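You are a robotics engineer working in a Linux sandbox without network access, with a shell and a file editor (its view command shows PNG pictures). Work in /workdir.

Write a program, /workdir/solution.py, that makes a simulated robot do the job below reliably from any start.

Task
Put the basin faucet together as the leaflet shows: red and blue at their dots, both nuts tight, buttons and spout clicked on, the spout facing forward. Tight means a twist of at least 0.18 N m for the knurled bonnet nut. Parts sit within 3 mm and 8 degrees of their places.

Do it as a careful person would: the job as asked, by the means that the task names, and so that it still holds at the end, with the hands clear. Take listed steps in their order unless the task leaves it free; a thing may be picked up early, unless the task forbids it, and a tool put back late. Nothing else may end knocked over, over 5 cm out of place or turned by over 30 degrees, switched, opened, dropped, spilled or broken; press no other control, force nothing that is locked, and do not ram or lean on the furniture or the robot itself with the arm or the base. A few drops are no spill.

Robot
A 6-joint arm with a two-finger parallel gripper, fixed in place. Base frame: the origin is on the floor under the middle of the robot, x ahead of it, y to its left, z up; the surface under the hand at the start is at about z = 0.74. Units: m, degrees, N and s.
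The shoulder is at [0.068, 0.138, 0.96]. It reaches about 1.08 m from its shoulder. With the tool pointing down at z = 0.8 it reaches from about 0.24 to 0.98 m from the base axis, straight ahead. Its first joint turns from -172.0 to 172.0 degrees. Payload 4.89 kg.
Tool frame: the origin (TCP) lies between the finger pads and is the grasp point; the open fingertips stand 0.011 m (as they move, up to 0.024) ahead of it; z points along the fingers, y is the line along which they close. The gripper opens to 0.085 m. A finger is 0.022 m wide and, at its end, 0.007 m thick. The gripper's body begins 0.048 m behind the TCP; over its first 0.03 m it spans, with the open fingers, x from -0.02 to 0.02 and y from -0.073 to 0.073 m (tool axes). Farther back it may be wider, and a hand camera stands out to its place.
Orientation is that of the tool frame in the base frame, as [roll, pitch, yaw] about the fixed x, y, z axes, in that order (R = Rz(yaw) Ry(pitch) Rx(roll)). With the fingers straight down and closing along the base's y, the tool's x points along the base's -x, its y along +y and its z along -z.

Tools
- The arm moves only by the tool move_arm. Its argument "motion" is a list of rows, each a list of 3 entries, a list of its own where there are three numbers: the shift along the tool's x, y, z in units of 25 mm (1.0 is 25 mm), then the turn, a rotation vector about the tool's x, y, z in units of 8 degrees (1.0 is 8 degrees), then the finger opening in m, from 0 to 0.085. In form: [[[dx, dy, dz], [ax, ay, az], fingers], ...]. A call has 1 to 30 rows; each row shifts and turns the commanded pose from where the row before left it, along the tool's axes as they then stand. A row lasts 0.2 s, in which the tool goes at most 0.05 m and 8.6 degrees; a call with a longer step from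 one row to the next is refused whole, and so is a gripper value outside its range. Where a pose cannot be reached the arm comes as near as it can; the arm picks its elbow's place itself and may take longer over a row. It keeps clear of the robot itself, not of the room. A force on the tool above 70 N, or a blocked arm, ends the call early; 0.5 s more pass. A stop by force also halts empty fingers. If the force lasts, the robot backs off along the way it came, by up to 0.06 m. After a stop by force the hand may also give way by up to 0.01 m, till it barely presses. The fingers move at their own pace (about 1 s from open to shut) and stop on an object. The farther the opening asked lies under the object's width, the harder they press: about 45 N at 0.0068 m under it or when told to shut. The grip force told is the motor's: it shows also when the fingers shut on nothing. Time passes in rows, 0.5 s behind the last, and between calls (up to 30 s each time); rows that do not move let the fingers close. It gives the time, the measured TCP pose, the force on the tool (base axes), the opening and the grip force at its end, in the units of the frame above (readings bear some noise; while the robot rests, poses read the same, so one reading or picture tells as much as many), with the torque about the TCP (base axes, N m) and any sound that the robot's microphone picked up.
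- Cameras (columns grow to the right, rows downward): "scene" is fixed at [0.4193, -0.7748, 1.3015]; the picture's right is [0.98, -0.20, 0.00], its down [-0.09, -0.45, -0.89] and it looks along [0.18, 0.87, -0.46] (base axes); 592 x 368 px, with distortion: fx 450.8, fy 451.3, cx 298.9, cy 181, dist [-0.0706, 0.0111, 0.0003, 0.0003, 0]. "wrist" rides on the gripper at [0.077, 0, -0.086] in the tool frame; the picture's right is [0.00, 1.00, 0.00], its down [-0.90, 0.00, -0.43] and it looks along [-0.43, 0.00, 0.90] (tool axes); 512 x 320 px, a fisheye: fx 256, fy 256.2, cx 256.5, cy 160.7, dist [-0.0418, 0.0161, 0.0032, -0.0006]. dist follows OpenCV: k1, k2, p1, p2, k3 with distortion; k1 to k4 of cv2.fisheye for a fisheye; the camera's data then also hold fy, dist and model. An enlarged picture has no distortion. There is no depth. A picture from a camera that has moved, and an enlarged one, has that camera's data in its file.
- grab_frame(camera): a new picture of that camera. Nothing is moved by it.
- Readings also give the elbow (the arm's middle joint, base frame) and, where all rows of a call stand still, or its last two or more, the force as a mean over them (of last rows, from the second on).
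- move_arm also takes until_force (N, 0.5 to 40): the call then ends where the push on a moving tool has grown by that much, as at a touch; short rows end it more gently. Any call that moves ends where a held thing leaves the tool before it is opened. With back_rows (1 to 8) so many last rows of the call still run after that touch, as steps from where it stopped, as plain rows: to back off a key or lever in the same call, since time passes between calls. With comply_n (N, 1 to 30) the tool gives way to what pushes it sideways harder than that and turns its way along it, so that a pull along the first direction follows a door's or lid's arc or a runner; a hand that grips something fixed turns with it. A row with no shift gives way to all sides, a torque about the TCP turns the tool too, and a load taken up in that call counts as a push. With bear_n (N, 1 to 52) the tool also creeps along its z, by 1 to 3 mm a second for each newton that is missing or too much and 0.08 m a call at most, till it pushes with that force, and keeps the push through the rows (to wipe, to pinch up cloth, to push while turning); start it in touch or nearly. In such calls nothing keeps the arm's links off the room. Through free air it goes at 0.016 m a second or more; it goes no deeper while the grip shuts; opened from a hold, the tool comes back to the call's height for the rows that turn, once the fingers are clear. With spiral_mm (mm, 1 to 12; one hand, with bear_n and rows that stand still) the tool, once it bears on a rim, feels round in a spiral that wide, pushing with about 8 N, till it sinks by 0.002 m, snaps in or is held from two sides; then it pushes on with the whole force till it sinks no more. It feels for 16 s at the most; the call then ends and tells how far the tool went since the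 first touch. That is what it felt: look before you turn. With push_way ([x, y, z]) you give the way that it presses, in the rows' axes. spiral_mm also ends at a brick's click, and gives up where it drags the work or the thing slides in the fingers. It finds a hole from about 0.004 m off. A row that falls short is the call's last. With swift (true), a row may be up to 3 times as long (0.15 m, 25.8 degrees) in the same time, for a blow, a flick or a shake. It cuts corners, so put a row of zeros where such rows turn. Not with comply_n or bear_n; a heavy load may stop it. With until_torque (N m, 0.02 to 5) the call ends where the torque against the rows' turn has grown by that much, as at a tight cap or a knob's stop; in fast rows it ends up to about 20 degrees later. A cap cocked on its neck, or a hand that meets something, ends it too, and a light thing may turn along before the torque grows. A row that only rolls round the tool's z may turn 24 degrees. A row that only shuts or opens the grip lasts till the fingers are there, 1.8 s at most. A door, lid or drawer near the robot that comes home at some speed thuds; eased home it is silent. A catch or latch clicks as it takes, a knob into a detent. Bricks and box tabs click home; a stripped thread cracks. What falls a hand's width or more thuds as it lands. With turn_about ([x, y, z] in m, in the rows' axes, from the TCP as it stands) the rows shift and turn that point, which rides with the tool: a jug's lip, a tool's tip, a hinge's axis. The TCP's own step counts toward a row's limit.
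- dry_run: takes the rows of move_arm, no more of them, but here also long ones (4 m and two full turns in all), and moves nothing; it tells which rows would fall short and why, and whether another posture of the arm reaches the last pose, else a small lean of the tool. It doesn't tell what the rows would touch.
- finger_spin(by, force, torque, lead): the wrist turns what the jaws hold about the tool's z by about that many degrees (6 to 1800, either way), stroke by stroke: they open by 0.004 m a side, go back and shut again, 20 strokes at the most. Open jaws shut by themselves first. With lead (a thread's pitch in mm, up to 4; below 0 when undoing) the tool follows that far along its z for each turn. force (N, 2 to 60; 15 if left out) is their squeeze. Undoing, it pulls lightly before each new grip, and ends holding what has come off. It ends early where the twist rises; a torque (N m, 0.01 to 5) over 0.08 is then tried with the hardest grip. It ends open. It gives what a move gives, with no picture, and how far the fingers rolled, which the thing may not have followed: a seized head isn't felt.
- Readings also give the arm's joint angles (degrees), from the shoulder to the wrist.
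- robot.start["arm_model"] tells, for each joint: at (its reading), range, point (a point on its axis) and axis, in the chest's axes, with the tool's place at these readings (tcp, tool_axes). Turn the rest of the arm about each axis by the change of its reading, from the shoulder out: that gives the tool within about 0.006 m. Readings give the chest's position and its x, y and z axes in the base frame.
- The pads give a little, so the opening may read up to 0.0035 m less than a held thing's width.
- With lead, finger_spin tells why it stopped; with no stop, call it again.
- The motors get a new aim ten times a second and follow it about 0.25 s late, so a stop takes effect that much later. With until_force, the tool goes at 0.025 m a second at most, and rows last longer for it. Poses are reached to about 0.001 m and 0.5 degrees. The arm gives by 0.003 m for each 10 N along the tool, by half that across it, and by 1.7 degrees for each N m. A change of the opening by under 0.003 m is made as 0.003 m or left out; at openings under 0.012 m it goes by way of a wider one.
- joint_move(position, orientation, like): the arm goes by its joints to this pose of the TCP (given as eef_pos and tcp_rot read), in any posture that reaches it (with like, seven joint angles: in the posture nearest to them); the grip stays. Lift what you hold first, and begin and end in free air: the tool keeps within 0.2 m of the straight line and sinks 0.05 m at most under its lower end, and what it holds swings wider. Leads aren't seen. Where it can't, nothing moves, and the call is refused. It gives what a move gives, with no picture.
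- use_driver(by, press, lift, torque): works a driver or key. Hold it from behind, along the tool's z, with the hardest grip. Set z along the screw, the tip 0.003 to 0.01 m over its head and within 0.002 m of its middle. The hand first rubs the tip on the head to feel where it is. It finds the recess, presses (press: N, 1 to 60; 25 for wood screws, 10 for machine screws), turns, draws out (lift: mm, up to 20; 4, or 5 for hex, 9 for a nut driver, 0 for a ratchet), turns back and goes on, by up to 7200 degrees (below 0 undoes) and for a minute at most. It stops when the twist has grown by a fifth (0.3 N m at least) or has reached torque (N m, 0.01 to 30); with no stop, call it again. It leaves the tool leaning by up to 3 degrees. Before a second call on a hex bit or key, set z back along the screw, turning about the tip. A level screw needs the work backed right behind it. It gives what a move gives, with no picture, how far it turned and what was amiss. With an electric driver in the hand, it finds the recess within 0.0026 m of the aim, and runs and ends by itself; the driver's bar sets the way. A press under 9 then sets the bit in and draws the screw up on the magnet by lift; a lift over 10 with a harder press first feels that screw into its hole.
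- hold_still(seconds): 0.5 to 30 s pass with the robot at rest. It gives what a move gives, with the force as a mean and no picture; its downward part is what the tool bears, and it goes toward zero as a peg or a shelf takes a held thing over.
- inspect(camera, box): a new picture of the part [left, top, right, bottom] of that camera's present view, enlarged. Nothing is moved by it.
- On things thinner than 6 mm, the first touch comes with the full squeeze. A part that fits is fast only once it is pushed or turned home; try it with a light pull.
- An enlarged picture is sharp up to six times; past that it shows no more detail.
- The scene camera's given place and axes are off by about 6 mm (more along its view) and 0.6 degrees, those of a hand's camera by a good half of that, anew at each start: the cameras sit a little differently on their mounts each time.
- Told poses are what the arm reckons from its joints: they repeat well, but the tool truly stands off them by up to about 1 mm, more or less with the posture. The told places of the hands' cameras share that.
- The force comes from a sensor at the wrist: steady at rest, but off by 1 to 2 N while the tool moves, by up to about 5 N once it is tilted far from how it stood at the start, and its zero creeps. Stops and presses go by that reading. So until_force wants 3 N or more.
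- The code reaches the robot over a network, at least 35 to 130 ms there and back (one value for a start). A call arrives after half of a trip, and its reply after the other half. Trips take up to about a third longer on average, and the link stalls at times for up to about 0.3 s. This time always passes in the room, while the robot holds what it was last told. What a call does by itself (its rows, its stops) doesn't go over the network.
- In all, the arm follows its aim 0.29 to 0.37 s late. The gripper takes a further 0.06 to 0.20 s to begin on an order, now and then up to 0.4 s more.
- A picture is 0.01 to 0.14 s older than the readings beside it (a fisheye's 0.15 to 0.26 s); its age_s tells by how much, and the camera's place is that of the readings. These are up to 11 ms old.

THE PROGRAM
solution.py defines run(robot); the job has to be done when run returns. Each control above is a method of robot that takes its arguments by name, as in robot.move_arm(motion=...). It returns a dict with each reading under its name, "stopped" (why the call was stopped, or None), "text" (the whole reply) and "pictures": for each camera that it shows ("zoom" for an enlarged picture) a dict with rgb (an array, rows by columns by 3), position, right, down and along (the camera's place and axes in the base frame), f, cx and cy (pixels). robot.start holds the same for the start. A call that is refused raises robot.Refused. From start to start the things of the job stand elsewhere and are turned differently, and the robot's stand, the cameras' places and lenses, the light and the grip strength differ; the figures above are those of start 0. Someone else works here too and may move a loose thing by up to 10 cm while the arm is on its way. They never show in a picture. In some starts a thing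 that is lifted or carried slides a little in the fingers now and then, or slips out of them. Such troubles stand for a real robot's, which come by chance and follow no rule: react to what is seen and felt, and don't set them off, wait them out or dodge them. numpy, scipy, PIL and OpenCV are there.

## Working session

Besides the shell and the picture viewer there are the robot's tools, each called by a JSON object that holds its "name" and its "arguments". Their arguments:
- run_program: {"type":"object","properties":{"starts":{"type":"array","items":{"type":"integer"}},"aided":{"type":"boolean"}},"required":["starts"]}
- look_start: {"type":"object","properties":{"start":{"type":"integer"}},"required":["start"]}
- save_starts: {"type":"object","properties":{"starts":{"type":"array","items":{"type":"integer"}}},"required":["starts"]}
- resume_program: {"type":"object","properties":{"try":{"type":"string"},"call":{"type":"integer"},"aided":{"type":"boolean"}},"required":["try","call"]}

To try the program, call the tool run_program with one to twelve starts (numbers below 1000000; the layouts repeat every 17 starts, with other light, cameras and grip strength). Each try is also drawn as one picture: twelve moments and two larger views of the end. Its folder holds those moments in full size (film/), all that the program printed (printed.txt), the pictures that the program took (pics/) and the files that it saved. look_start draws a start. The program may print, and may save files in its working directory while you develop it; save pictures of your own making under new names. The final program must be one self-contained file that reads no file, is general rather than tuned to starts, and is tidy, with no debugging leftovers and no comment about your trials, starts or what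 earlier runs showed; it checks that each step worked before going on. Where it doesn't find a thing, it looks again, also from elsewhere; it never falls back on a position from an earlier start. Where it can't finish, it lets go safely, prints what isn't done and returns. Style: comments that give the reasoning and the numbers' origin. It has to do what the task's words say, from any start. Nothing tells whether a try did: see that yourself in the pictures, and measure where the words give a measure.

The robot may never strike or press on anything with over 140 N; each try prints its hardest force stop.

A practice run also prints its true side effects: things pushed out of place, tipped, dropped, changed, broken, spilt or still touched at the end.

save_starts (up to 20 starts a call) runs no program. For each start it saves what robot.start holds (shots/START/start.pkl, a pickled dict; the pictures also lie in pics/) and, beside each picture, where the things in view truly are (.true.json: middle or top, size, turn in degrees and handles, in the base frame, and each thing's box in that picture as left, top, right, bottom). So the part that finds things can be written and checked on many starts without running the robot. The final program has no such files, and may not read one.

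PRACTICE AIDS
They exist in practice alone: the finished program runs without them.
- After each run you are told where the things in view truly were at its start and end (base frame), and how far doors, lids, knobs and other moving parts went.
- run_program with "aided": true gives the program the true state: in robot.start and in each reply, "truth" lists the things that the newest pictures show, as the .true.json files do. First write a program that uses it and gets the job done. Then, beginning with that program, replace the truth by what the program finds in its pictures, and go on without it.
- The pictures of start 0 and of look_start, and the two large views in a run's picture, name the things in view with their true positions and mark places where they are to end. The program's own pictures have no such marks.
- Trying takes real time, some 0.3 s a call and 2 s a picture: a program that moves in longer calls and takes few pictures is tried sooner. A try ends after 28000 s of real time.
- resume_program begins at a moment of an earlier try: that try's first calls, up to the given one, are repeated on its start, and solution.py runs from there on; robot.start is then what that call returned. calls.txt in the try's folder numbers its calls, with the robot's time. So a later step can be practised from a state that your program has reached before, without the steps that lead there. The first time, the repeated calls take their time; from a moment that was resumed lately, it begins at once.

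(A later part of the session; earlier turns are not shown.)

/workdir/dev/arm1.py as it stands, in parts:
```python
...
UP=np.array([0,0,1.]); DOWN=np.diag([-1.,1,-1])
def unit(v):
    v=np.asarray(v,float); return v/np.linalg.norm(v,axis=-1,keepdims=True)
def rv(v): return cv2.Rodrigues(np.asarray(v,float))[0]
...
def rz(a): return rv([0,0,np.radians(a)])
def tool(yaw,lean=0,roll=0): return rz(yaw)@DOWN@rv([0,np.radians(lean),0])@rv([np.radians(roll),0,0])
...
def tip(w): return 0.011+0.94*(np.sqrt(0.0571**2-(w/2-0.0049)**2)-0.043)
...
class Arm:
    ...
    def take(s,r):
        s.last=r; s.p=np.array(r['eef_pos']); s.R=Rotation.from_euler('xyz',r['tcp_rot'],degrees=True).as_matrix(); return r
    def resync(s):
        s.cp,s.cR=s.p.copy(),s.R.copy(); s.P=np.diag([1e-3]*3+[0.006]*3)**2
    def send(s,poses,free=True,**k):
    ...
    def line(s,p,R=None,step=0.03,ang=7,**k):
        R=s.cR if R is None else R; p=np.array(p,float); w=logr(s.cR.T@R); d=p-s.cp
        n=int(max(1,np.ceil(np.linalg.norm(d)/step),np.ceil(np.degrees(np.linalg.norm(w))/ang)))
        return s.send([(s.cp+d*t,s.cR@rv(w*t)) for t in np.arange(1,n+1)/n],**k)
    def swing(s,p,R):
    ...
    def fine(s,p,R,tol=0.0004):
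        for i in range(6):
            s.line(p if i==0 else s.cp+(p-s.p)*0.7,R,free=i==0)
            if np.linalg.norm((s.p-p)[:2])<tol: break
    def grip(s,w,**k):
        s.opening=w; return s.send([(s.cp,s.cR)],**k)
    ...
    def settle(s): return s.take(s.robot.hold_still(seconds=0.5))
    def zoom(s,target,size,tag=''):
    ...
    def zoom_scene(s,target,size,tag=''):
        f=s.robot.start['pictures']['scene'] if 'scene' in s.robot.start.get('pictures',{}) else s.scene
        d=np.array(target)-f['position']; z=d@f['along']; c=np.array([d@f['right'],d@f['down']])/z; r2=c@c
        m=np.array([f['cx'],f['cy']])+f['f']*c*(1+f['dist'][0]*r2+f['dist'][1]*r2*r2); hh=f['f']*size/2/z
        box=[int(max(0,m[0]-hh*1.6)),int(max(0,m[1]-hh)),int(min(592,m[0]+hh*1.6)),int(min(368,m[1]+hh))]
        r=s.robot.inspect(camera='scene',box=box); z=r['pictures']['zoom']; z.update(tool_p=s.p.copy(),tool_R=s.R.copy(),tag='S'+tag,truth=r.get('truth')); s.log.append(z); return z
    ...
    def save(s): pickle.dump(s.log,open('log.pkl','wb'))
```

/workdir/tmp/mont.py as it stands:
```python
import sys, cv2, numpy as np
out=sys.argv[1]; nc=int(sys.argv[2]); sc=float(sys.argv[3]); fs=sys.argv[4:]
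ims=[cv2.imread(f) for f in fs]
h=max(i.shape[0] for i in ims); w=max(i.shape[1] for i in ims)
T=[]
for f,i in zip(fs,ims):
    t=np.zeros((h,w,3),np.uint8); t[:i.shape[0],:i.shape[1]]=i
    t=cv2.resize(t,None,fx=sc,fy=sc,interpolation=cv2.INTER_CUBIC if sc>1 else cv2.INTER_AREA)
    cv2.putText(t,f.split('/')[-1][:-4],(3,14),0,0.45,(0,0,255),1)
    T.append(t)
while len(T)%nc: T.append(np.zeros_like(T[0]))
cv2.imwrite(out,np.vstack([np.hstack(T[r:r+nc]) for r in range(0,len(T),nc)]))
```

```bash
cd /workdir; sed -n 1,18p runs/010_start7/calls.txt | tr '\n' ';'; python3 tmp/mont.py tmp/m.png 4 0.75 $(ls runs/010_start7/pics/*zoom.png)
```

```text
1 4.7 s move_arm;2 6.7 s move_arm;3 7.8 s move_arm;4 8.7 s move_arm;5 9.5 s move_arm;6 10.4 s move_arm;7 11.3 s move_arm;8 12.2 s move_arm;9 13.9 s move_arm;10 15.4 s move_arm;11 16.4 s hold_still;12 16.5 s inspect;13 17.7 s move_arm;14 20.2 s move_arm;15 21.0 s move_arm;16 21.9 s move_arm;17 22.7 s move_arm;18 23.6 s move_arm;
```

View /workdir/tmp/m.png

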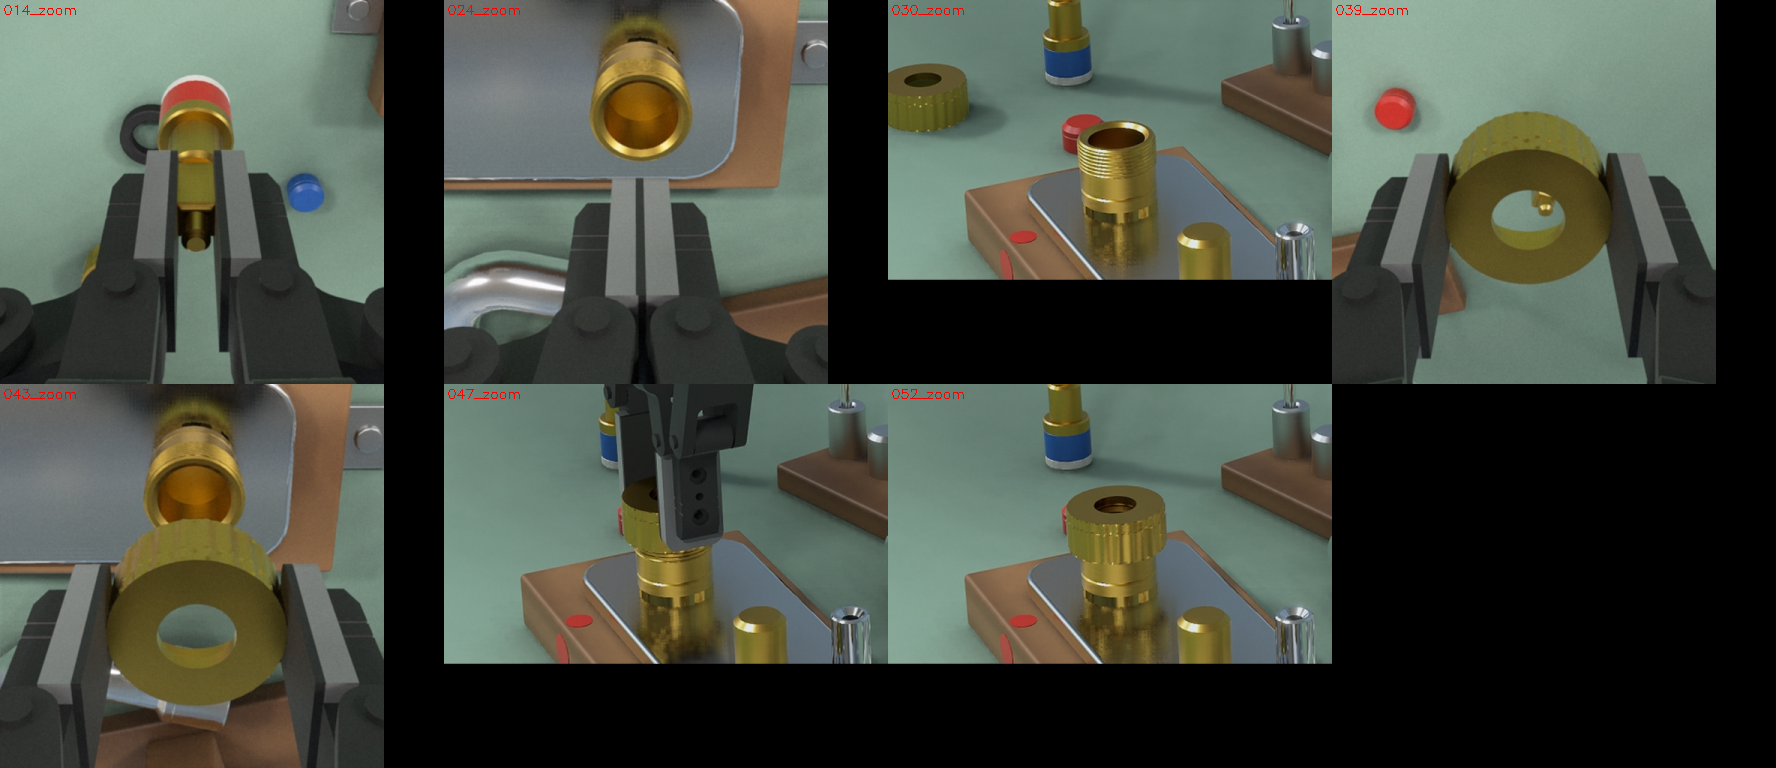

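```bash
cd /workdir
cat > solution.py <<'E'
import sys; sys.path.insert(0,'/workdir/dev')
from arm1 import *
def run(robot):
    a=Arm(robot); Z=0.74
    A=np.array([0.5445,0.4524]); POST=np.array([0.6265,0.3949]); G=np.array([0.6437,0.423]); by=-31.6+90
    P=lambda xy,z: np.array([xy[0],xy[1],Z+z])
    def say(t):
        r=a.last; print(t,r['time_s'],'z',round(a.p[2]-Z,4),'F',r['ft_force'],'T',r['wrist_torque'],'w',r['grip_width'],r['finger_force'],(r['stopped'] or '')[:110],{k:v for k,v in r.items() if k not in ('stopped','text','time_s','eef_pos','tcp_rot','ft_force','wrist_torque','grip_width','finger_force','joint angles','elbow',"joints allow a turn about the tool's z of",'chest position','chest axes','truth','pictures','mean force')})
    def up(z=0.18): a.line(P(a.cp,z))
    def pick(xy,tipz,w,yaw,name,sq=0.0):
        R=tool(yaw); a.opening=min(0.085,w+0.02); z=tipz+tip(w)
        a.swing(P(xy,0.18),R); a.line(P(xy,z+0.03),R); a.fine(P(xy,z),R); a.grip(sq); say(name+' grip'); up()
        a.settle(); a.zoom(a.p+a.R[:,2]*0.025,0.08,name); return z
    def down(xy,z,z0,z1,R,f,name):
        a.swing(P(xy,0.18),R)
        if a.last['stopped']: say('swing')
        a.fine(P(xy,z+z0),R)
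        a.line(a.cp-UP*(z0-z1),step=0.002,until_force=f); say(name+' down');  print('  bottom at',round(a.p[2]-Z-z,4))
    def release(w,name,xy):
        a.grip(w+0.012); up(); r=a.zoom_scene(P(xy,0.07),0.1,name); print([(t['name'][:12],t['centre'],t['yaw'],t['tilt']) for t in r['truth'] if np.hypot(*(t['centre'][:2]-xy))<0.02])
    z=pick([0.831,0.28],0.039,0.009,151-90,'cart')
    down(A,z,0.058,0.02,tool(by),8,'cart'); release(0.009,'cart',A)
    z=pick([0.3846,0.5227],0.003,0.036,by,'nut')
    down(A,z,0.098,0.03,tool(by),5,'nut')
    r=a.take(robot.finger_spin(by=1500,force=15,torque=0.25,lead=1.75)); a.resync(); say('spin'); print('  bottom at',a.p[2]-Z-z)
    a.opening=0.05; a.line(a.cp); release(0.04,'nut',A)
    z=pick([0.1665,0.5616],0.022,0.044,by,'cover'); down(A,z,0.098,0.02,tool(by),6,'cover'); release(0.044,'cover',A)
    z=pick([0.3958,0.7311],0.002,0.057,45,'handle'); down(A,z,0.098,0.06,tool(by),6,'handle'); release(0.057,'handle',A)
    z=pick([0.4626,0.5315],0.002,0.018,by,'button'); down(A,z,0.098,0.08,tool(by),5,'button')
    for i in range(3): a.line(a.cp-UP*0.006,step=0.001,until_force=15); say('push'); print('  bottom at',a.p[2]-Z-z)
    a.line(a.cp+UP*0.003)
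    release(0.018,'button',A)
    z=pick([0.881,0.327],0.0015,0.031,by,'seal',0.027); down(POST,z,0.064,0.03,tool(by),6,'seal'); release(0.031,'seal',POST)
    z=pick([0.5058,0.6197],0.076,0.014,by,'rod')-0.012; a.line(P(a.cp,0.2)); 
    a.swing(P(G,0.2),tool(by)); a.fine(P(G,z+0.058),tool(by));a.line(a.cp-UP*0.04,step=0.002,until_force=5); say('rod down');  print('  bottom at',round(a.p[2]-Z-z,4)); release(0.014,'rod',G)
    a.save()
E
```

```text
(no output)
```

{"name": "run_program", "arguments": {"starts": [24], "aided": true}}

```text
start 24: the program ran to its end; ended at 260 s after 137 calls; force stops 0; side effects: none; picture: runs/011_start24/film.png
truly, at the start (base frame, m): red valve cartridge middle [0.831, 0.28, 0.77], turned 151.0 degrees; chrome valve cover middle [0.167, 0.562, 0.76], turned 113.0 degrees; cross handle middle [0.395, 0.731, 0.748], turned -45.0 degrees; blue valve cartridge middle [0.413, 0.584, 0.77], turned -140.0 degrees; chrome valve cover middle [0.809, 0.16, 0.76], turned 43.0 degrees; cross handle middle [0.732, 0.469, 0.748], turned -40.0 degrees; black spout seal middle [0.881, 0.327, 0.744], turned 98.0 degrees; drain lift rod middle [0.506, 0.62, 0.793], turned -17.0 degrees; knurled bonnet nut middle [0.385, 0.523, 0.748], turned 30.0 degrees; red index button middle [0.463, 0.532, 0.746], turned 126.0 degrees; knurled bonnet nut middle [0.942, 0.391, 0.748], turned 57.0 degrees; blue index button middle [0.829, 0.394, 0.746], turned -141.0 degrees; faucet spout middle [0.66, 0.55, 0.753], turned -44.0 degrees; spout rest middle [0.586, 0.596, 0.768], turned -17.0 degrees
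truly, at the end (base frame, m): red valve cartridge middle [0.545, 0.453, 0.805], turned 146.0 degrees; chrome valve cover middle [0.545, 0.453, 0.79], turned 113.0 degrees; cross handle middle [0.545, 0.453, 0.821], turned -32.0 degrees; blue valve cartridge middle [0.413, 0.584, 0.77], turned -140.0 degrees; chrome valve cover middle [0.809, 0.16, 0.76], turned 43.0 degrees; cross handle middle [0.732, 0.469, 0.748], turned -40.0 degrees; black spout seal middle [0.844, 0.331, 0.744], turned 69.0 degrees; drain lift rod middle [0.646, 0.423, 0.813], turned -17.0 degrees; red index button middle [0.545, 0.453, 0.835], turned 126.0 degrees; knurled bonnet nut middle [0.942, 0.391, 0.748], turned 57.0 degrees; blue index button middle [0.829, 0.394, 0.746], turned -141.0 degrees; faucet spout middle [0.66, 0.55, 0.753], turned -44.0 degrees; spout rest middle [0.586, 0.596, 0.768], turned -17.0 degrees; leaflet middle [1.004, 0.584, 0.873], turned -35.0 degrees
 49.9 stopped in row 11: the force on the tool changed by as much as was asked; the commanded pose now lies on the r {'stopped in row 11': "the force on the tool changed by as much as was asked; the commanded pose now lies on the row's line, as far along as the tool got"}
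  bottom at 0.0828
[('red valve ca', [0.545, 0.453, 0.815], 146.0, 0), ('chrome valve', [0.545, 0.453, 0.795], 113.0, 0), ('cross handle', [0.545, 0.452, 0.831], -32.0, 0), ('knurled bonn', [0.545, 0.453, 0.803], 32.0, 0)]
button grip 186.2 z 0.0268 F [0.1, 0.3, 0.5] T [-0.03, 0.0, 0.0] w 0.018 51.4  {}
button down 193.5 z 0.1212 F [0.0, 0.3, 1.1] T [-0.03, -0.03, 0.02] w 0.018 52.0 stopped in row 5: the force on the tool changed by as much as was asked; the commanded pose now lies on the ro {'stopped in row 5': "the force on the tool changed by as much as was asked; the commanded pose now lies on the row's line, as far along as the tool got"}
  bottom at 0.0951
push 195.6 z 0.1187 F [-0.3, -0.3, 8.9] T [0.04, -0.05, 0.02] w 0.018 51.6  {}
  bottom at 0.09258454483241974
push 197.8 z 0.1163 F [-0.1, 0.0, 16.2] T [-0.08, -0.05, 0.02] w 0.018 51.8  {'heard': 'snap'}
  bottom at 0.09018454483241967
push 199.9 z 0.1162 F [-2.2, -1.2, 28.3] T [-0.15, 0.05, 0.01] w 0.018 51.3  {}
  bottom at 0.09008454483241968
[('red valve ca', [0.545, 0.453, 0.805], 146.0, 0), ('chrome valve', [0.545, 0.453, 0.79], 113.0, 0), ('cross handle', [0.545, 0.453, 0.821], -32.0, 0), ('knurled bonn', [0.545, 0.453, 0.797], 32.0, 0), ('red index bu', [0.545, 0.453, 0.835], 126.0, 0)]
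seal grip 215.9 z 0.0253 F [-0.5, -0.2, 0.7] T [0.03, -0.08, 0.01] w 0.0281 0.4  {}
seal down 231.7 z 0.0588 F [-0.2, 0.1, 1.2] T [0.05, -0.06, 0.01] w 0.0275 0.0 stopped in row 18: the force on the tool changed by as much as was asked; the commanded pose now lies on the r {'stopped in row 18': "the force on the tool changed by as much as was asked; the commanded pose now lies on the row's line, as far along as the tool got"}
  bottom at 0.034
[]
rod grip 245.8 z 0.0999 F [-0.6, 0.2, 0.3] T [-0.02, -0.12, 0.01] w 0.0136 51.9  {}
rod down 256.7 z 0.1198 F [0.0, 0.2, 1.1] T [-0.04, -0.05, 0.01] w 0.0136 51.6 stopped in row 17: the force on the tool changed by as much as was asked; the commanded pose now lies on the r {'stopped in row 17': "the force on the tool changed by as much as was asked; the commanded pose now lies on the row's line, as far along as the tool got"}
  bottom at 0.0316
[('drain lift r', [0.646, 0.423, 0.813], -17.0, 2)]
```

```bash
cd /workdir; head -22 runs/011_start24/printed.txt | cut -c1-230; python3 tmp/mont.py tmp/m.png 5 0.65 $(ls runs/011_start24/pics/*zoom.png)
```

```text
cart grip 12.0 z 0.0639 F [0.0, 0.3, 0.0] T [-0.06, -0.02, -0.01] w 0.0092 51.6  {}
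cart down 22.1 z 0.111 F [0.0, 0.0, 1.0] T [0.01, -0.02, 0.01] w 0.0088 51.7 stopped in row 9: the force on the tool changed by as much as was asked; the commanded pose now lies on the ro {'stopped in row 9': "the force on the too
  bottom at 0.0477
[('red valve ca', [0.545, 0.453, 0.818], 148.0, 0)]
nut grip 35.6 z 0.0262 F [0.0, 0.2, 0.5] T [-0.03, 0.01, 0.01] w 0.0364 51.6  {}
nut down 48.2 z 0.0831 F [0.0, 0.1, 0.8] T [-0.01, 0.0, 0.01] w 0.0364 52.4 stopped in row 24: the force on the tool changed by as much as was asked; the commanded pose now lies on the r {'stopped in row 24': "the force on the too
  bottom at 0.0573
spin 115.5 z 0.0836 F [0.1, -0.3, 0.5] T [0.05, 0.01, 0.0] w 0.0544 0.1  {'fingers rolled': 1080.0, 'strokes': 7}
  bottom at 0.05777764476978475
[('red valve ca', [0.545, 0.453, 0.816], 146.0, 1), ('knurled bonn', [0.544, 0.453, 0.804], 31.0, 1)]
cover grip 129.4 z 0.0441 F [0.2, 0.7, 0.9] T [-0.09, 0.03, 0.01] w 0.0435 49.3  {}
cover down 147.3 z 0.0799 F [0.0, 0.1, 0.8] T [-0.02, 0.01, 0.01] w 0.0435 48.7 stopped in row 4: the force on the tool changed by as much as was asked; the commanded pose now lies on the ro {'stopped in row 4': "the force on the 
  bottom at 0.0361
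[('red valve ca', [0.545, 0.453, 0.816], 146.0, 0), ('chrome valve', [0.545, 0.453, 0.796], 113.0, 0), ('knurled bonn', [0.544, 0.453, 0.804], 31.0, 0)]
handle grip 158.1 z 0.0215 F [0.3, 0.4, 1.1] T [-0.06, 0.03, 0.0] w 0.0568 50.0  {}
handle down 173.0 z 0.1043 F [-0.1, 0.4, 0.5] T [0.0, -0.07, 0.01] w 0.0568 49.9 stopped in row 11: the force on the tool changed by as much as was asked; the commanded pose now lies on the r {'stopped in row 11': "the force on th
  bottom at 0.0828
[('red valve ca', [0.545, 0.453, 0.815], 146.0, 0), ('chrome valve', [0.545, 0.453, 0.795], 113.0, 0), ('cross handle', [0.545, 0.452, 0.831], -32.0, 0), ('knurled bonn', [0.545, 0.453, 0.803], 32.0, 0)]
button grip 186.2 z 0.0268 F [0.1, 0.3, 0.5] T [-0.03, 0.0, 0.0] w 0.018 51.4  {}
button down 193.5 z 0.1212 F [0.0, 0.3, 1.1] T [-0.03, -0.03, 0.02] w 0.018 52.0 stopped in row 5: the force on the tool changed by as much as was asked; the commanded pose now lies on the ro {'stopped in row 5': "the force on the
  bottom at 0.0951
push 195.6 z 0.1187 F [-0.3, -0.3, 8.9] T [0.04, -0.05, 0.02] w 0.018 51.6  {}
```

View /workdir/tmp/m.png

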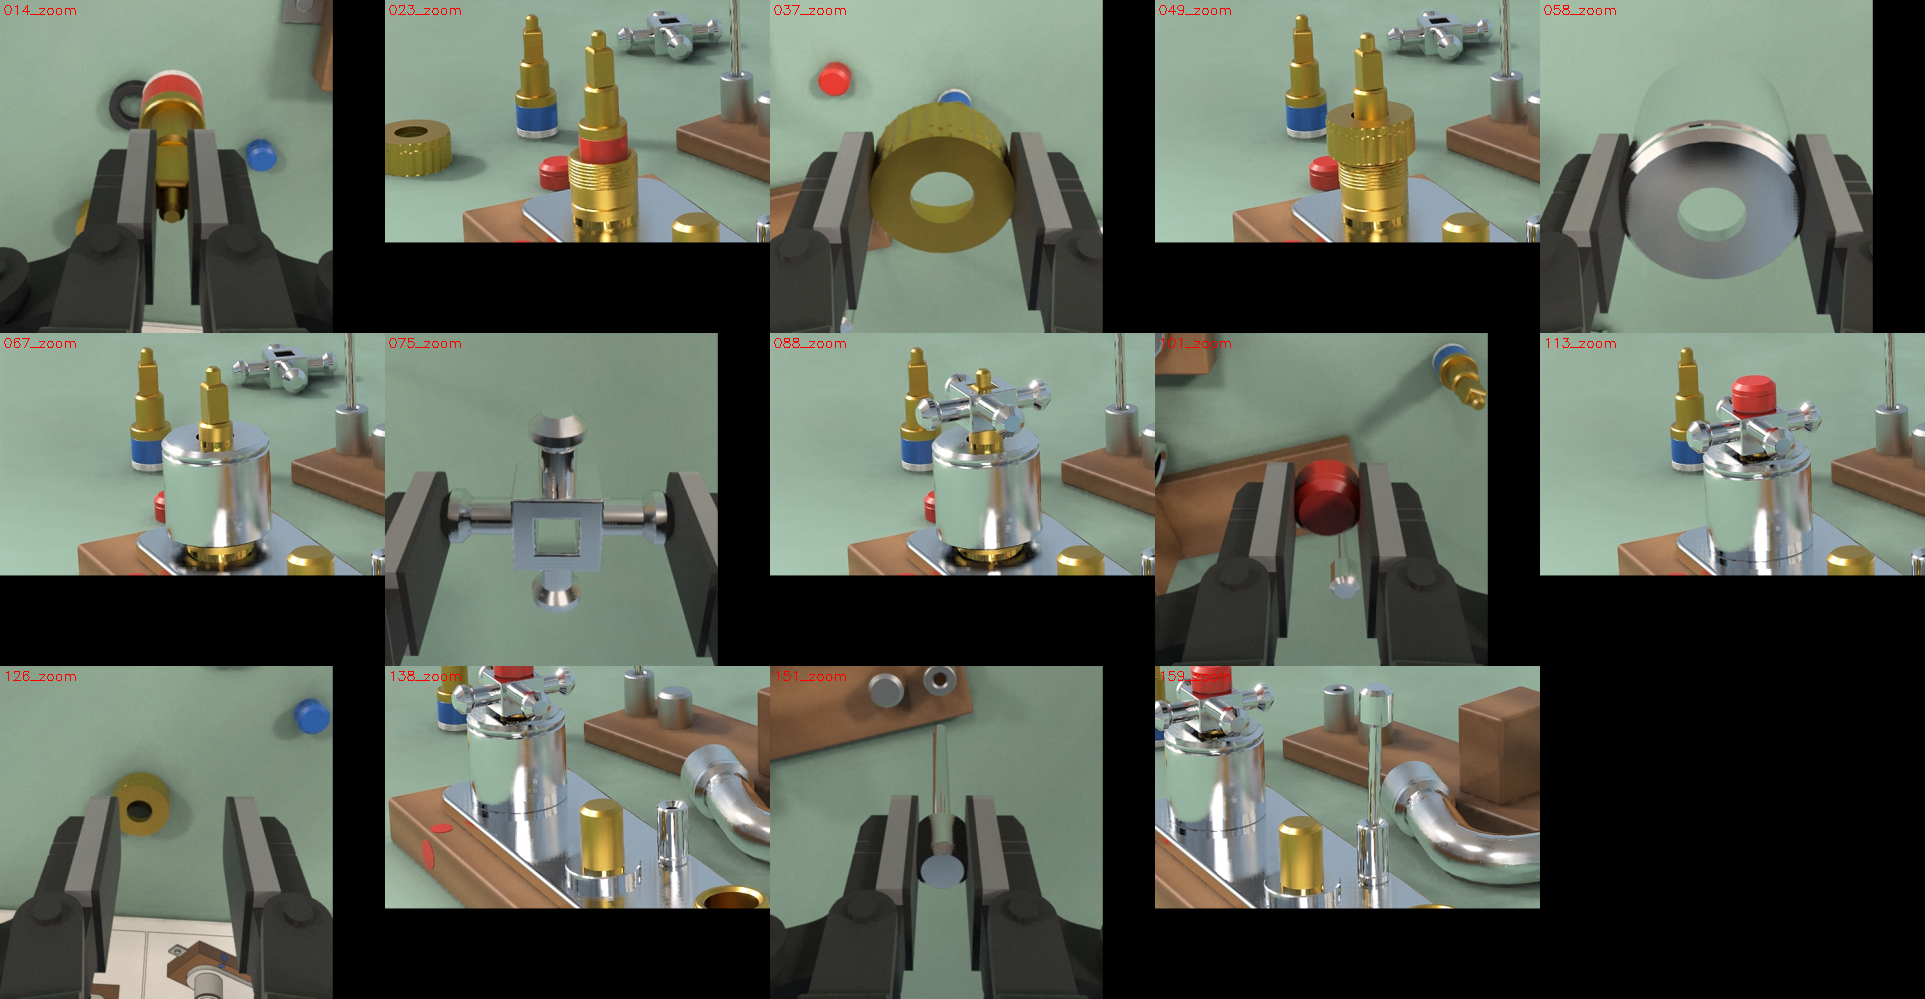

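```bash
cd /workdir
python3 - <<'E'
s=open('/workdir/solution.py').read()
i=s.index("    z=pick([0.831,0.28]")
s=s[:i].replace("(r['stopped'] or '')[:110]","(r['stopped'] or '')[:50]").replace("if k not in (","if k[:4]!='stop' and k not in (")+'''    def push(z,F,n=5):
        a.line(a.cp,bear_n=F) if n==1 else a.send([(a.cp,a.cR)]*n,bear_n=F)
        say('bear'); print('  bottom at',round(a.p[2]-Z-z,4))
    z=pick([0.831,0.28],0.039,0.009,151-90,'cart')
    down(A,z,0.058,0.02,tool(by),8,'cart'); push(z,25); push(z,25); a.line(a.cp+UP*0.001); say('relax'); release(0.009,'cart',A)
    z=pick([0.3846,0.5227],0.003,0.036,by,'nut')
    down(A,z,0.098,0.03,tool(by),5,'nut')
    r=a.take(robot.finger_spin(by=1500,force=15,torque=0.25,lead=1.75)); a.resync(); say('spin'); print('  bottom at',a.p[2]-Z-z)
    a.opening=0.05; a.line(P(A,z+0.045),tool(by)); a.grip(0.0)
    for i in range(4):
        a.line(a.cp,a.cR@rv([0,0,np.radians(3)]),ang=1,free=False); say('twist'); print(a.last['tcp_rot'])
        if abs(a.last['wrist_torque'][2])>0.3: break
    release(0.04,'nut',A)
    z=pick([0.1665,0.5616],0.022,0.044,by,'cover'); down(A,z,0.098,0.02,tool(by),6,'cover'); release(0.044,'cover',A)
    z=pick([0.3958,0.7311],0.002,0.057,45,'handle'); down(A,z,0.098,0.06,tool(by),6,'handle'); release(0.057,'handle',A)
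    z=pick([0.881,0.327],0.0015,0.031,by,'seal',0.027); down(POST,z,0.064,0.03,tool(by),6,'seal'); release(0.031,'seal',POST)
    X,Y=rz(46)[:,0],rz(46)[:,1]; zs=unit(-Y-0.04*UP); xs=unit(X-0.01*UP); xs=unit(xs-zs*(xs@zs)); S=np.array([xs,np.cross(zs,xs),zs]).T
    so=np.array([0.66,0.55,0.755])-0.0493*X+0.0535*Y
    ap=unit(-S[:,1]-S[:,2]); tx=unit(S[:,1]-S[:,2]); R=np.array([tx,np.cross(ap,tx),ap]).T
    g=so+0.052*zs-ap*(tip(0.022)-0.004)
    a.opening=0.036; a.swing(g-ap*0.04+UP*0.12,R); a.line(g-ap*0.04); a.fine(g,R); a.grip(0); say('spout grip'); a.line(a.cp+UP*0.18); say('up'); a.settle(); a.zoom(a.p+a.R[:,2]*0.02,0.16,'spout')
    ey=rz(by)[:,0]; S2=np.array([-ey,np.cross(UP,-ey),UP]).T; R2=S2@S.T@R; off=S2@S.T@(g-so)
    a.swing(P(POST,0.13)+off,R2); say('swung'); a.settle();a.zoom(a.p+a.R[:,2]*0.02,0.18,'spout'); a.fine(P(POST,0.066)+off,R2); a.zoom_scene(P(POST,0.08),0.15,'sp')
    a.line(a.cp-UP*0.04,step=0.002,until_force=6); say('down'); print('  bottom at',a.p[2]-Z-off[2])
    for F in (15,30,45):
        a.send([(a.cp,a.cR)]*5,bear_n=F,push_way=list(a.cR.T@-UP)); say('bear'); print('  bottom at',a.p[2]-Z-off[2],a.last['text'][-300:] if F==15 else '')
        if a.last.get('heard'): break
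    a.line(a.cp+UP*0.001); say('relax')
    a.grip(0.036); a.line(a.cp-a.cR[:,2]*0.08); up(0.22); r=a.zoom_scene(P(POST,0.08),0.15,'sp');  print([(t['name'][:12],t['centre'],t['yaw'],t['tilt']) for t in r['truth'] if 'spout' in t['name']])
    a.save()
'''
open('/workdir/solution.py','w').write(s)
E
```

```text
(no output)
```

{"name": "run_program", "arguments": {"starts": [41], "aided": true}}

```text
start 41: the program crashed; ended at 173 s after 73 calls; force stops 0; side effects: none; picture: runs/012_start41/film.png
truly, at the start (base frame, m): red valve cartridge middle [0.831, 0.28, 0.77], turned 151.0 degrees; chrome valve cover middle [0.167, 0.562, 0.76], turned 113.0 degrees; cross handle middle [0.395, 0.731, 0.748], turned -45.0 degrees; blue valve cartridge middle [0.413, 0.584, 0.77], turned -140.0 degrees; chrome valve cover middle [0.809, 0.16, 0.76], turned 43.0 degrees; cross handle middle [0.732, 0.469, 0.748], turned -40.0 degrees; black spout seal middle [0.881, 0.327, 0.744], turned 98.0 degrees; drain lift rod middle [0.506, 0.62, 0.793], turned -17.0 degrees; knurled bonnet nut middle [0.385, 0.523, 0.748], turned 30.0 degrees; red index button middle [0.463, 0.532, 0.746], turned 126.0 degrees; knurled bonnet nut middle [0.942, 0.391, 0.748], turned 57.0 degrees; blue index button middle [0.829, 0.394, 0.746], turned -141.0 degrees; faucet spout middle [0.66, 0.55, 0.753], turned -44.0 degrees
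truly, at the end (base frame, m): red valve cartridge middle [0.545, 0.453, 0.806], turned 138.0 degrees; chrome valve cover middle [0.167, 0.562, 0.76], turned 113.0 degrees; cross handle middle [0.395, 0.731, 0.748], turned -45.0 degrees; blue valve cartridge middle [0.413, 0.584, 0.77], turned -140.0 degrees; chrome valve cover middle [0.809, 0.16, 0.76], turned 43.0 degrees; cross handle middle [0.732, 0.469, 0.748], turned -40.0 degrees; black spout seal middle [0.881, 0.327, 0.744], turned 98.0 degrees; drain lift rod middle [0.506, 0.62, 0.793], turned -17.0 degrees; knurled bonnet nut middle [0.545, 0.453, 0.793], turned 29.0 degrees; red index button middle [0.463, 0.532, 0.746], turned 126.0 degrees; knurled bonnet nut middle [0.942, 0.391, 0.748], turned 57.0 degrees; blue index button middle [0.829, 0.394, 0.746], turned -141.0 degrees; faucet spout middle [0.66, 0.55, 0.753], turned -44.0 degrees
 0.1026 F [-1.9, -1.4, 19.9] T [-0.08, 0.02, 0.0] w 0.0089 42.9  {}
  bottom at 0.0393
relax 24.3 z 0.1025 F [-0.7, -0.7, 16.2] T [-0.09, -0.05, 0.01] w 0.0089 42.1  {}
[('red valve ca', [0.545, 0.453, 0.81], 148.0, 0)]
nut grip 35.9 z 0.0257 F [0.0, -0.2, 0.7] T [0.01, 0.0, 0.0] w 0.0365 42.6  {}
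nut down 48.6 z 0.0755 F [-0.3, 0.3, 0.7] T [-0.04, -0.05, 0.01] w 0.0365 43.3 stopped in row 27: the force on the tool changed b {}
  bottom at 0.0497
spin 115.9 z 0.0712 F [-0.1, 0.2, 0.5] T [-0.03, -0.01, -0.01] w 0.0545 0.0  {'fingers rolled': 1080.0, 'strokes': 7}
  bottom at 0.045377644769784786
twist 120.4 z 0.0713 F [-4.2, 10.9, 0.5] T [-0.19, -0.16, 0.04] w 0.036 43.1  {}
[-179.6, -0.4, 35.7]
twist 121.9 z 0.0711 F [-7.6, 15.9, 0.6] T [-0.11, -0.11, 0.04] w 0.036 42.9  {}
[-179.0, -0.6, 35.5]
twist 123.4 z 0.071 F [-8.1, 22.0, 0.5] T [-0.08, -0.11, 0.04] w 0.0365 43.2  {}
[-178.7, -0.8, 35.3]
twist 124.8 z 0.071 F [-12.2, 29.2, 0.3] T [-0.02, -0.06, 0.03] w 0.0365 42.9  {}
[-177.9, -0.5, 35.0]
[('red valve ca', [0.545, 0.453, 0.806], 138.0, 0), ('knurled bonn', [0.545, 0.453, 0.793], 29.0, 0)]
cover grip 149.2 z 0.0787 F [0.9, 0.3, -0.5] T [-0.04, 0.14, -0.01] w 0.0 33.2  {}
Traceback (most recent call last):
  File "solution.py", line 34, in run
    z=pick([0.1665,0.5616],0.022,0.044,by,'cover'); down(A,z,0.098,0.02,tool(by),6,'cover'); release(0.044,'cover',A)
                                                    ~~~~^^^^^^^^^^^^^^^^^^^^^^^^^^^^^^^^^^^
  File "solution.py", line 18, in down
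    a.line(a.cp-UP*(z0-z1),step=0.002,until_force=f); say(name+' down');  print('  bottom at',round(a.p[2]-Z-z,4))
    ~~~~~~^^^^^^^^^^^^^^^^^^^^^^^^^^^^^^^^^^^^^^^^^^
  File "/workdir/dev/arm1.py", line 58, in line
    return s.send([(s.cp+d*t,s.cR@rv(w*t)) for t in np.arange(1,n+1)/n],**k)
           ~~~~~~^^^^^^^^^^^^^^^^^^^^^^^^^^^^^^^^^^^^^^^^^^^^^^^^^^^^^^^^^^^
  File "/workdir/dev/arm1.py", line 48, in send
    r=s.take(s.robot.move_arm(motion=rows,**k))
             ~~~~~~~~~~~~~~~~^^^^^^^^^^^^^^^^^
Refused: -94.09612442364222 is not a number from -60 to 60
```

```bash
cd /workdir; head -9 runs/012_start41/printed.txt | cut -c1-200; sed -n 38,52p runs/012_start41/calls.txt | tr '\n' ';'
```

```text
cart grip 7.0 z 0.063 F [0.0, -0.1, 0.7] T [0.02, 0.02, 0.01] w 0.0089 42.9  {}
cart down 19.9 z 0.1146 F [0.5, 0.9, -0.3] T [-0.05, -0.03, -0.01] w 0.0089 42.5 stopped in row 7: the force on the tool changed by {}
  bottom at 0.0513
bear 21.6 z 0.1084 F [-3.4, -1.9, 20.1] T [-0.07, 0.11, 0.01] w 0.0089 43.2  {}
  bottom at 0.0451
bear 23.3 z 0.1026 F [-1.9, -1.4, 19.9] T [-0.08, 0.02, 0.0] w 0.0089 42.9  {}
  bottom at 0.0393
relax 24.3 z 0.1025 F [-0.7, -0.7, 16.2] T [-0.09, -0.05, 0.01] w 0.0089 42.1  {}
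[('red valve ca', [0.545, 0.453, 0.81], 148.0, 0)]
38 118.9 s move_arm;39 120.4 s move_arm;40 121.9 s move_arm;41 123.4 s move_arm;42 124.8 s move_arm;43 127.0 s move_arm;44 128.5 s move_arm;45 128.6 s inspect;46 130.1 s move_arm;47 131.8 s move_arm;48 133.2 s move_arm;49 136.3 s move_arm;50 140.6 s move_arm;51 144.0 s move_arm;52 144.9 s move_arm;
```

```bash
cd /workdir; python3 - <<'E'
s=open('/workdir/solution.py').read()
s=s.replace("push(z,25); push(z,25); a.line","push(z,35); push(z,35); push(z,35); a.line")
s=s.replace("""    r=a.take(robot.finger_spin(by=1500,force=15,torque=0.25,lead=1.75)); a.resync(); say('spin'); print('  bottom at',a.p[2]-Z-z)
    a.opening=0.05; a.line(P(A,z+0.045),tool(by)); a.grip(0.0)""","""    for i in range(3):
        r=a.take(robot.finger_spin(by=1080,force=15,torque=0.25,lead=1.75)); a.resync(); say('spin'); print('  bottom at',a.p[2]-Z-z,r['joint angles'])
        if r['stopped']: break
    a.opening=0.05; a.swing(P(A,z+0.045),tool(by)); a.fine(P(A,z+0.045),tool(by)); a.grip(0.0)""")
s=s.replace("for i in range(4):\n        a.line(a.cp,a.cR@rv([0,0,np.radians(3)])","for i in range(8):\n        a.line(a.cp,a.cR@rv([0,0,np.radians(0.5)])").replace("print(a.last['tcp_rot'])","print(a.last['tcp_rot'][2])")
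open('/workdir/solution.py','w').write(s)
E
```

```text
(no output)
```

{"name": "run_program", "arguments": {"starts": [41], "aided": true}}

```text
start 41: the program ran to its end; ended at 280 s after 131 calls; force stops 0; side effects: none; picture: runs/013_start41/film.png
truly, at the start (base frame, m): red valve cartridge middle [0.831, 0.28, 0.77], turned 151.0 degrees; chrome valve cover middle [0.167, 0.562, 0.76], turned 113.0 degrees; cross handle middle [0.395, 0.731, 0.748], turned -45.0 degrees; blue valve cartridge middle [0.413, 0.584, 0.77], turned -140.0 degrees; chrome valve cover middle [0.809, 0.16, 0.76], turned 43.0 degrees; cross handle middle [0.732, 0.469, 0.748], turned -40.0 degrees; black spout seal middle [0.881, 0.327, 0.744], turned 98.0 degrees; drain lift rod middle [0.506, 0.62, 0.793], turned -17.0 degrees; knurled bonnet nut middle [0.385, 0.523, 0.748], turned 30.0 degrees; red index button middle [0.463, 0.532, 0.746], turned 126.0 degrees; knurled bonnet nut middle [0.942, 0.391, 0.748], turned 57.0 degrees; blue index button middle [0.829, 0.394, 0.746], turned -141.0 degrees; faucet spout middle [0.66, 0.55, 0.753], turned -44.0 degrees
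truly, at the end (base frame, m): red valve cartridge middle [0.545, 0.453, 0.805], turned 148.0 degrees; chrome valve cover middle [0.545, 0.453, 0.79], turned 113.0 degrees; cross handle middle [0.545, 0.452, 0.821], turned -32.0 degrees; blue valve cartridge middle [0.413, 0.584, 0.77], turned -140.0 degrees; chrome valve cover middle [0.809, 0.16, 0.76], turned 43.0 degrees; cross handle middle [0.732, 0.469, 0.748], turned -40.0 degrees; black spout seal middle [0.899, 0.326, 0.744], turned 103.0 degrees; drain lift rod middle [0.506, 0.62, 0.793], turned -17.0 degrees; red index button middle [0.463, 0.532, 0.746], turned 126.0 degrees; knurled bonnet nut middle [0.942, 0.391, 0.748], turned 57.0 degrees; blue index button middle [0.829, 0.394, 0.746], turned -141.0 degrees; faucet spout middle [0.6, 0.355, 0.835], turned -34.0 degrees; spout rest middle [0.586, 0.596, 0.768], turned -17.0 degrees; leaflet middle [1.004, 0.584, 0.873], turned -35.0 degrees
0.04, -0.11, 0.33] w 0.0365 42.7  {}
-122.7
[('red valve ca', [0.545, 0.453, 0.805], 148.0, 0), ('knurled bonn', [0.545, 0.453, 0.793], -150.0, 0)]
cover grip 171.9 z 0.0435 F [0.3, 0.2, 0.6] T [-0.02, 0.06, 0.0] w 0.0437 40.8  {}
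cover down 187.6 z 0.0737 F [0.5, 0.2, 1.3] T [0.0, 0.07, 0.0] w 0.0437 40.9 stopped in row 7: the force on the tool changed by {}
  bottom at 0.0299
[('red valve ca', [0.545, 0.453, 0.805], 148.0, 0), ('chrome valve', [0.545, 0.453, 0.79], 113.0, 0), ('knurled bonn', [0.545, 0.453, 0.793], -150.0, 0)]
handle grip 204.0 z 0.0217 F [0.1, 0.5, 0.1] T [-0.07, 0.01, 0.0] w 0.0569 41.4  {}
handle down 214.7 z 0.0949 F [0.7, 0.3, 1.0] T [0.03, -0.01, 0.0] w 0.0569 42.3 stopped in row 16: the force on the tool changed b {}
  bottom at 0.0734
[('red valve ca', [0.545, 0.453, 0.805], 148.0, 0), ('chrome valve', [0.545, 0.453, 0.79], 113.0, 0), ('cross handle', [0.545, 0.452, 0.821], -32.0, 0), ('knurled bonn', [0.545, 0.453, 0.793], -150.0, 0)]
seal grip 225.0 z 0.0252 F [0.4, 0.2, 1.3] T [-0.06, 0.06, 0.0] w 0.0276 1.0  {}
seal down 239.8 z 0.059 F [0.4, 0.0, 0.9] T [-0.03, 0.08, 0.01] w 0.0269 0.2 stopped in row 18: the force on the tool changed b {}
  bottom at 0.0342
[]
spout grip 255.1 z 0.0267 F [0.2, 2.1, 1.8] T [-0.19, -0.17, 0.06] w 0.0233 42.3  {}
up 257.0 z 0.206 F [-0.9, 1.1, -2.4] T [-0.19, -0.02, 0.05] w 0.0228 42.6  {}
swung 263.7 z 0.1963 F [-1.4, 2.2, -2.8] T [-0.17, -0.14, 0.14] w 0.0228 42.4  {}
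down 269.2 z 0.1242 F [-1.3, 1.2, -2.3] T [-0.11, -0.18, 0.09] w 0.0228 42.7 stopped in row 7: the force on the tool changed by {}
  bottom at 0.05809545477950816
bear 270.9 z 0.1108 F [-1.2, 5.9, -0.1] T [0.24, -0.12, 0.02] w 0.0228 42.7  {}
  bottom at 0.04469545477950819 , 0.02]
grip_width: 0.0228
finger_force: 42.7
joint angles: [12.4, 50.6, 0.0, 62.0, 76.6, 59.8, -146.3]
elbow: [0.3789, 0.0768, 1.23]
joints allow a turn about the tool's z of: [320.0, -30.0]
chest position: [0.0001, 0.0, 0.9602]
chest axes: [[1.0, 0.0, 0.0], [0.0, 1.0, -0.0001], [0.0, 0.0001, 1.0]]
bear 272.6 z 0.1072 F [-3.6, 5.4, 26.9] T [0.23, 0.34, 0.18] w 0.0228 43.2  {}
  bottom at 0.04109545477950814 
bear 274.3 z 0.0986 F [-1.5, 3.7, 31.0] T [0.21, 0.16, 0.09] w 0.0228 42.1  {'heard': 'snap'}
  bottom at 0.0324954547795082 
relax 275.2 z 0.0984 F [-1.5, 3.7, 27.8] T [0.29, 0.14, 0.17] w 0.0228 42.3  {}
[('black spout ', [0.899, 0.326, 0.744], 103.0, 0), ('faucet spout', [0.6, 0.355, 0.835], -34.0, 0), ('spout rest', [0.586, 0.596, 0.768], -17.0, 0)]
```

```bash
cd /workdir; head -34 runs/013_start41/printed.txt | cut -c1-190; python3 tmp/mont.py tmp/m.png 4 0.8 $(ls runs/013_start41/pics/*zoom.png | sed -n '6p;9,14p')
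```

```text
cart grip 13.1 z 0.0628 F [-0.3, -0.3, 0.0] T [0.05, -0.04, 0.0] w 0.0089 42.8  {}
cart down 22.6 z 0.1135 F [0.9, 0.8, -1.7] T [0.0, -0.06, 0.01] w 0.0089 42.6 stopped in row 8: the force on the tool changed by {}
  bottom at 0.0502
bear 24.3 z 0.1021 F [-1.5, -0.7, 19.7] T [-0.1, 0.01, 0.0] w 0.0089 43.0  {}
  bottom at 0.0388
bear 25.9 z 0.0972 F [-5.6, -2.2, 33.2] T [0.03, 0.04, 0.01] w 0.0089 42.4  {}
  bottom at 0.0339
bear 27.6 z 0.0972 F [-6.3, -2.5, 35.8] T [0.02, 0.04, 0.01] w 0.0089 42.2  {}
  bottom at 0.0339
relax 28.7 z 0.0972 F [-5.9, -2.6, 33.7] T [0.1, 0.03, -0.02] w 0.0089 42.7  {}
[('red valve ca', [0.545, 0.453, 0.806], 148.0, 0)]
nut grip 42.5 z 0.0257 F [-0.5, -0.2, 0.0] T [0.04, -0.02, -0.02] w 0.0365 42.7  {}
nut down 58.1 z 0.0846 F [0.4, 0.0, -0.6] T [0.0, 0.07, -0.01] w 0.0365 42.8 stopped in row 22: the force on the tool changed b {}
  bottom at 0.0588
spin 126.3 z 0.0812 F [0.2, 0.0, 0.5] T [-0.01, 0.03, -0.01] w 0.054 0.0  {'fingers rolled': 1080.0, 'strokes': 7}
  bottom at 0.055377644769784795 [31.3, 35.1, 0.0, 93.3, 128.1, 89.8, 152.8]
spin 152.7 z 0.0813 F [-0.3, 0.0, 0.1] T [0.0, -0.04, 0.0] w 0.054 0.0 the twist at the wrist rose to the torque asked fo {'fingers rolled': 130.0, 'strokes': 3}
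  bottom at 0.055477644769784784 [31.3, 35.0, 0.0, 93.6, 128.6, 89.7, 92.2]
twist 159.7 z 0.0712 F [1.0, -0.4, 2.4] T [0.09, 0.18, 0.18] w 0.0365 42.7  {}
-121.9
twist 160.7 z 0.0712 F [0.7, -0.1, 2.7] T [0.06, 0.11, 0.18] w 0.0365 42.9  {}
-122.1
twist 161.6 z 0.0712 F [-0.2, -0.6, 3.6] T [-0.04, -0.11, 0.33] w 0.0365 42.7  {}
-122.7
[('red valve ca', [0.545, 0.453, 0.805], 148.0, 0), ('knurled bonn', [0.545, 0.453, 0.793], -150.0, 0)]
cover grip 171.9 z 0.0435 F [0.3, 0.2, 0.6] T [-0.02, 0.06, 0.0] w 0.0437 40.8  {}
cover down 187.6 z 0.0737 F [0.5, 0.2, 1.3] T [0.0, 0.07, 0.0] w 0.0437 40.9 stopped in row 7: the force on the tool changed by {}
  bottom at 0.0299
[('red valve ca', [0.545, 0.453, 0.805], 148.0, 0), ('chrome valve', [0.545, 0.453, 0.79], 113.0, 0), ('knurled bonn', [0.545, 0.453, 0.793], -150.0, 0)]
handle grip 204.0 z 0.0217 F [0.1, 0.5, 0.1] T [-0.07, 0.01, 0.0] w 0.0569 41.4  {}
handle down 214.7 z 0.0949 F [0.7, 0.3, 1.0] T [0.03, -0.01, 0.0] w 0.0569 42.3 stopped in row 16: the force on the tool changed b {}
  bottom at 0.0734
[('red valve ca', [0.545, 0.453, 0.805], 148.0, 0), ('chrome valve', [0.545, 0.453, 0.79], 113.0, 0), ('cross handle', [0.545, 0.452, 0.821], -32.0, 0), ('knurled bonn', [0.545, 0.453, 0.793
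seal grip 225.0 z 0.0252 F [0.4, 0.2, 1.3] T [-0.06, 0.06, 0.0] w 0.0276 1.0  {}
```

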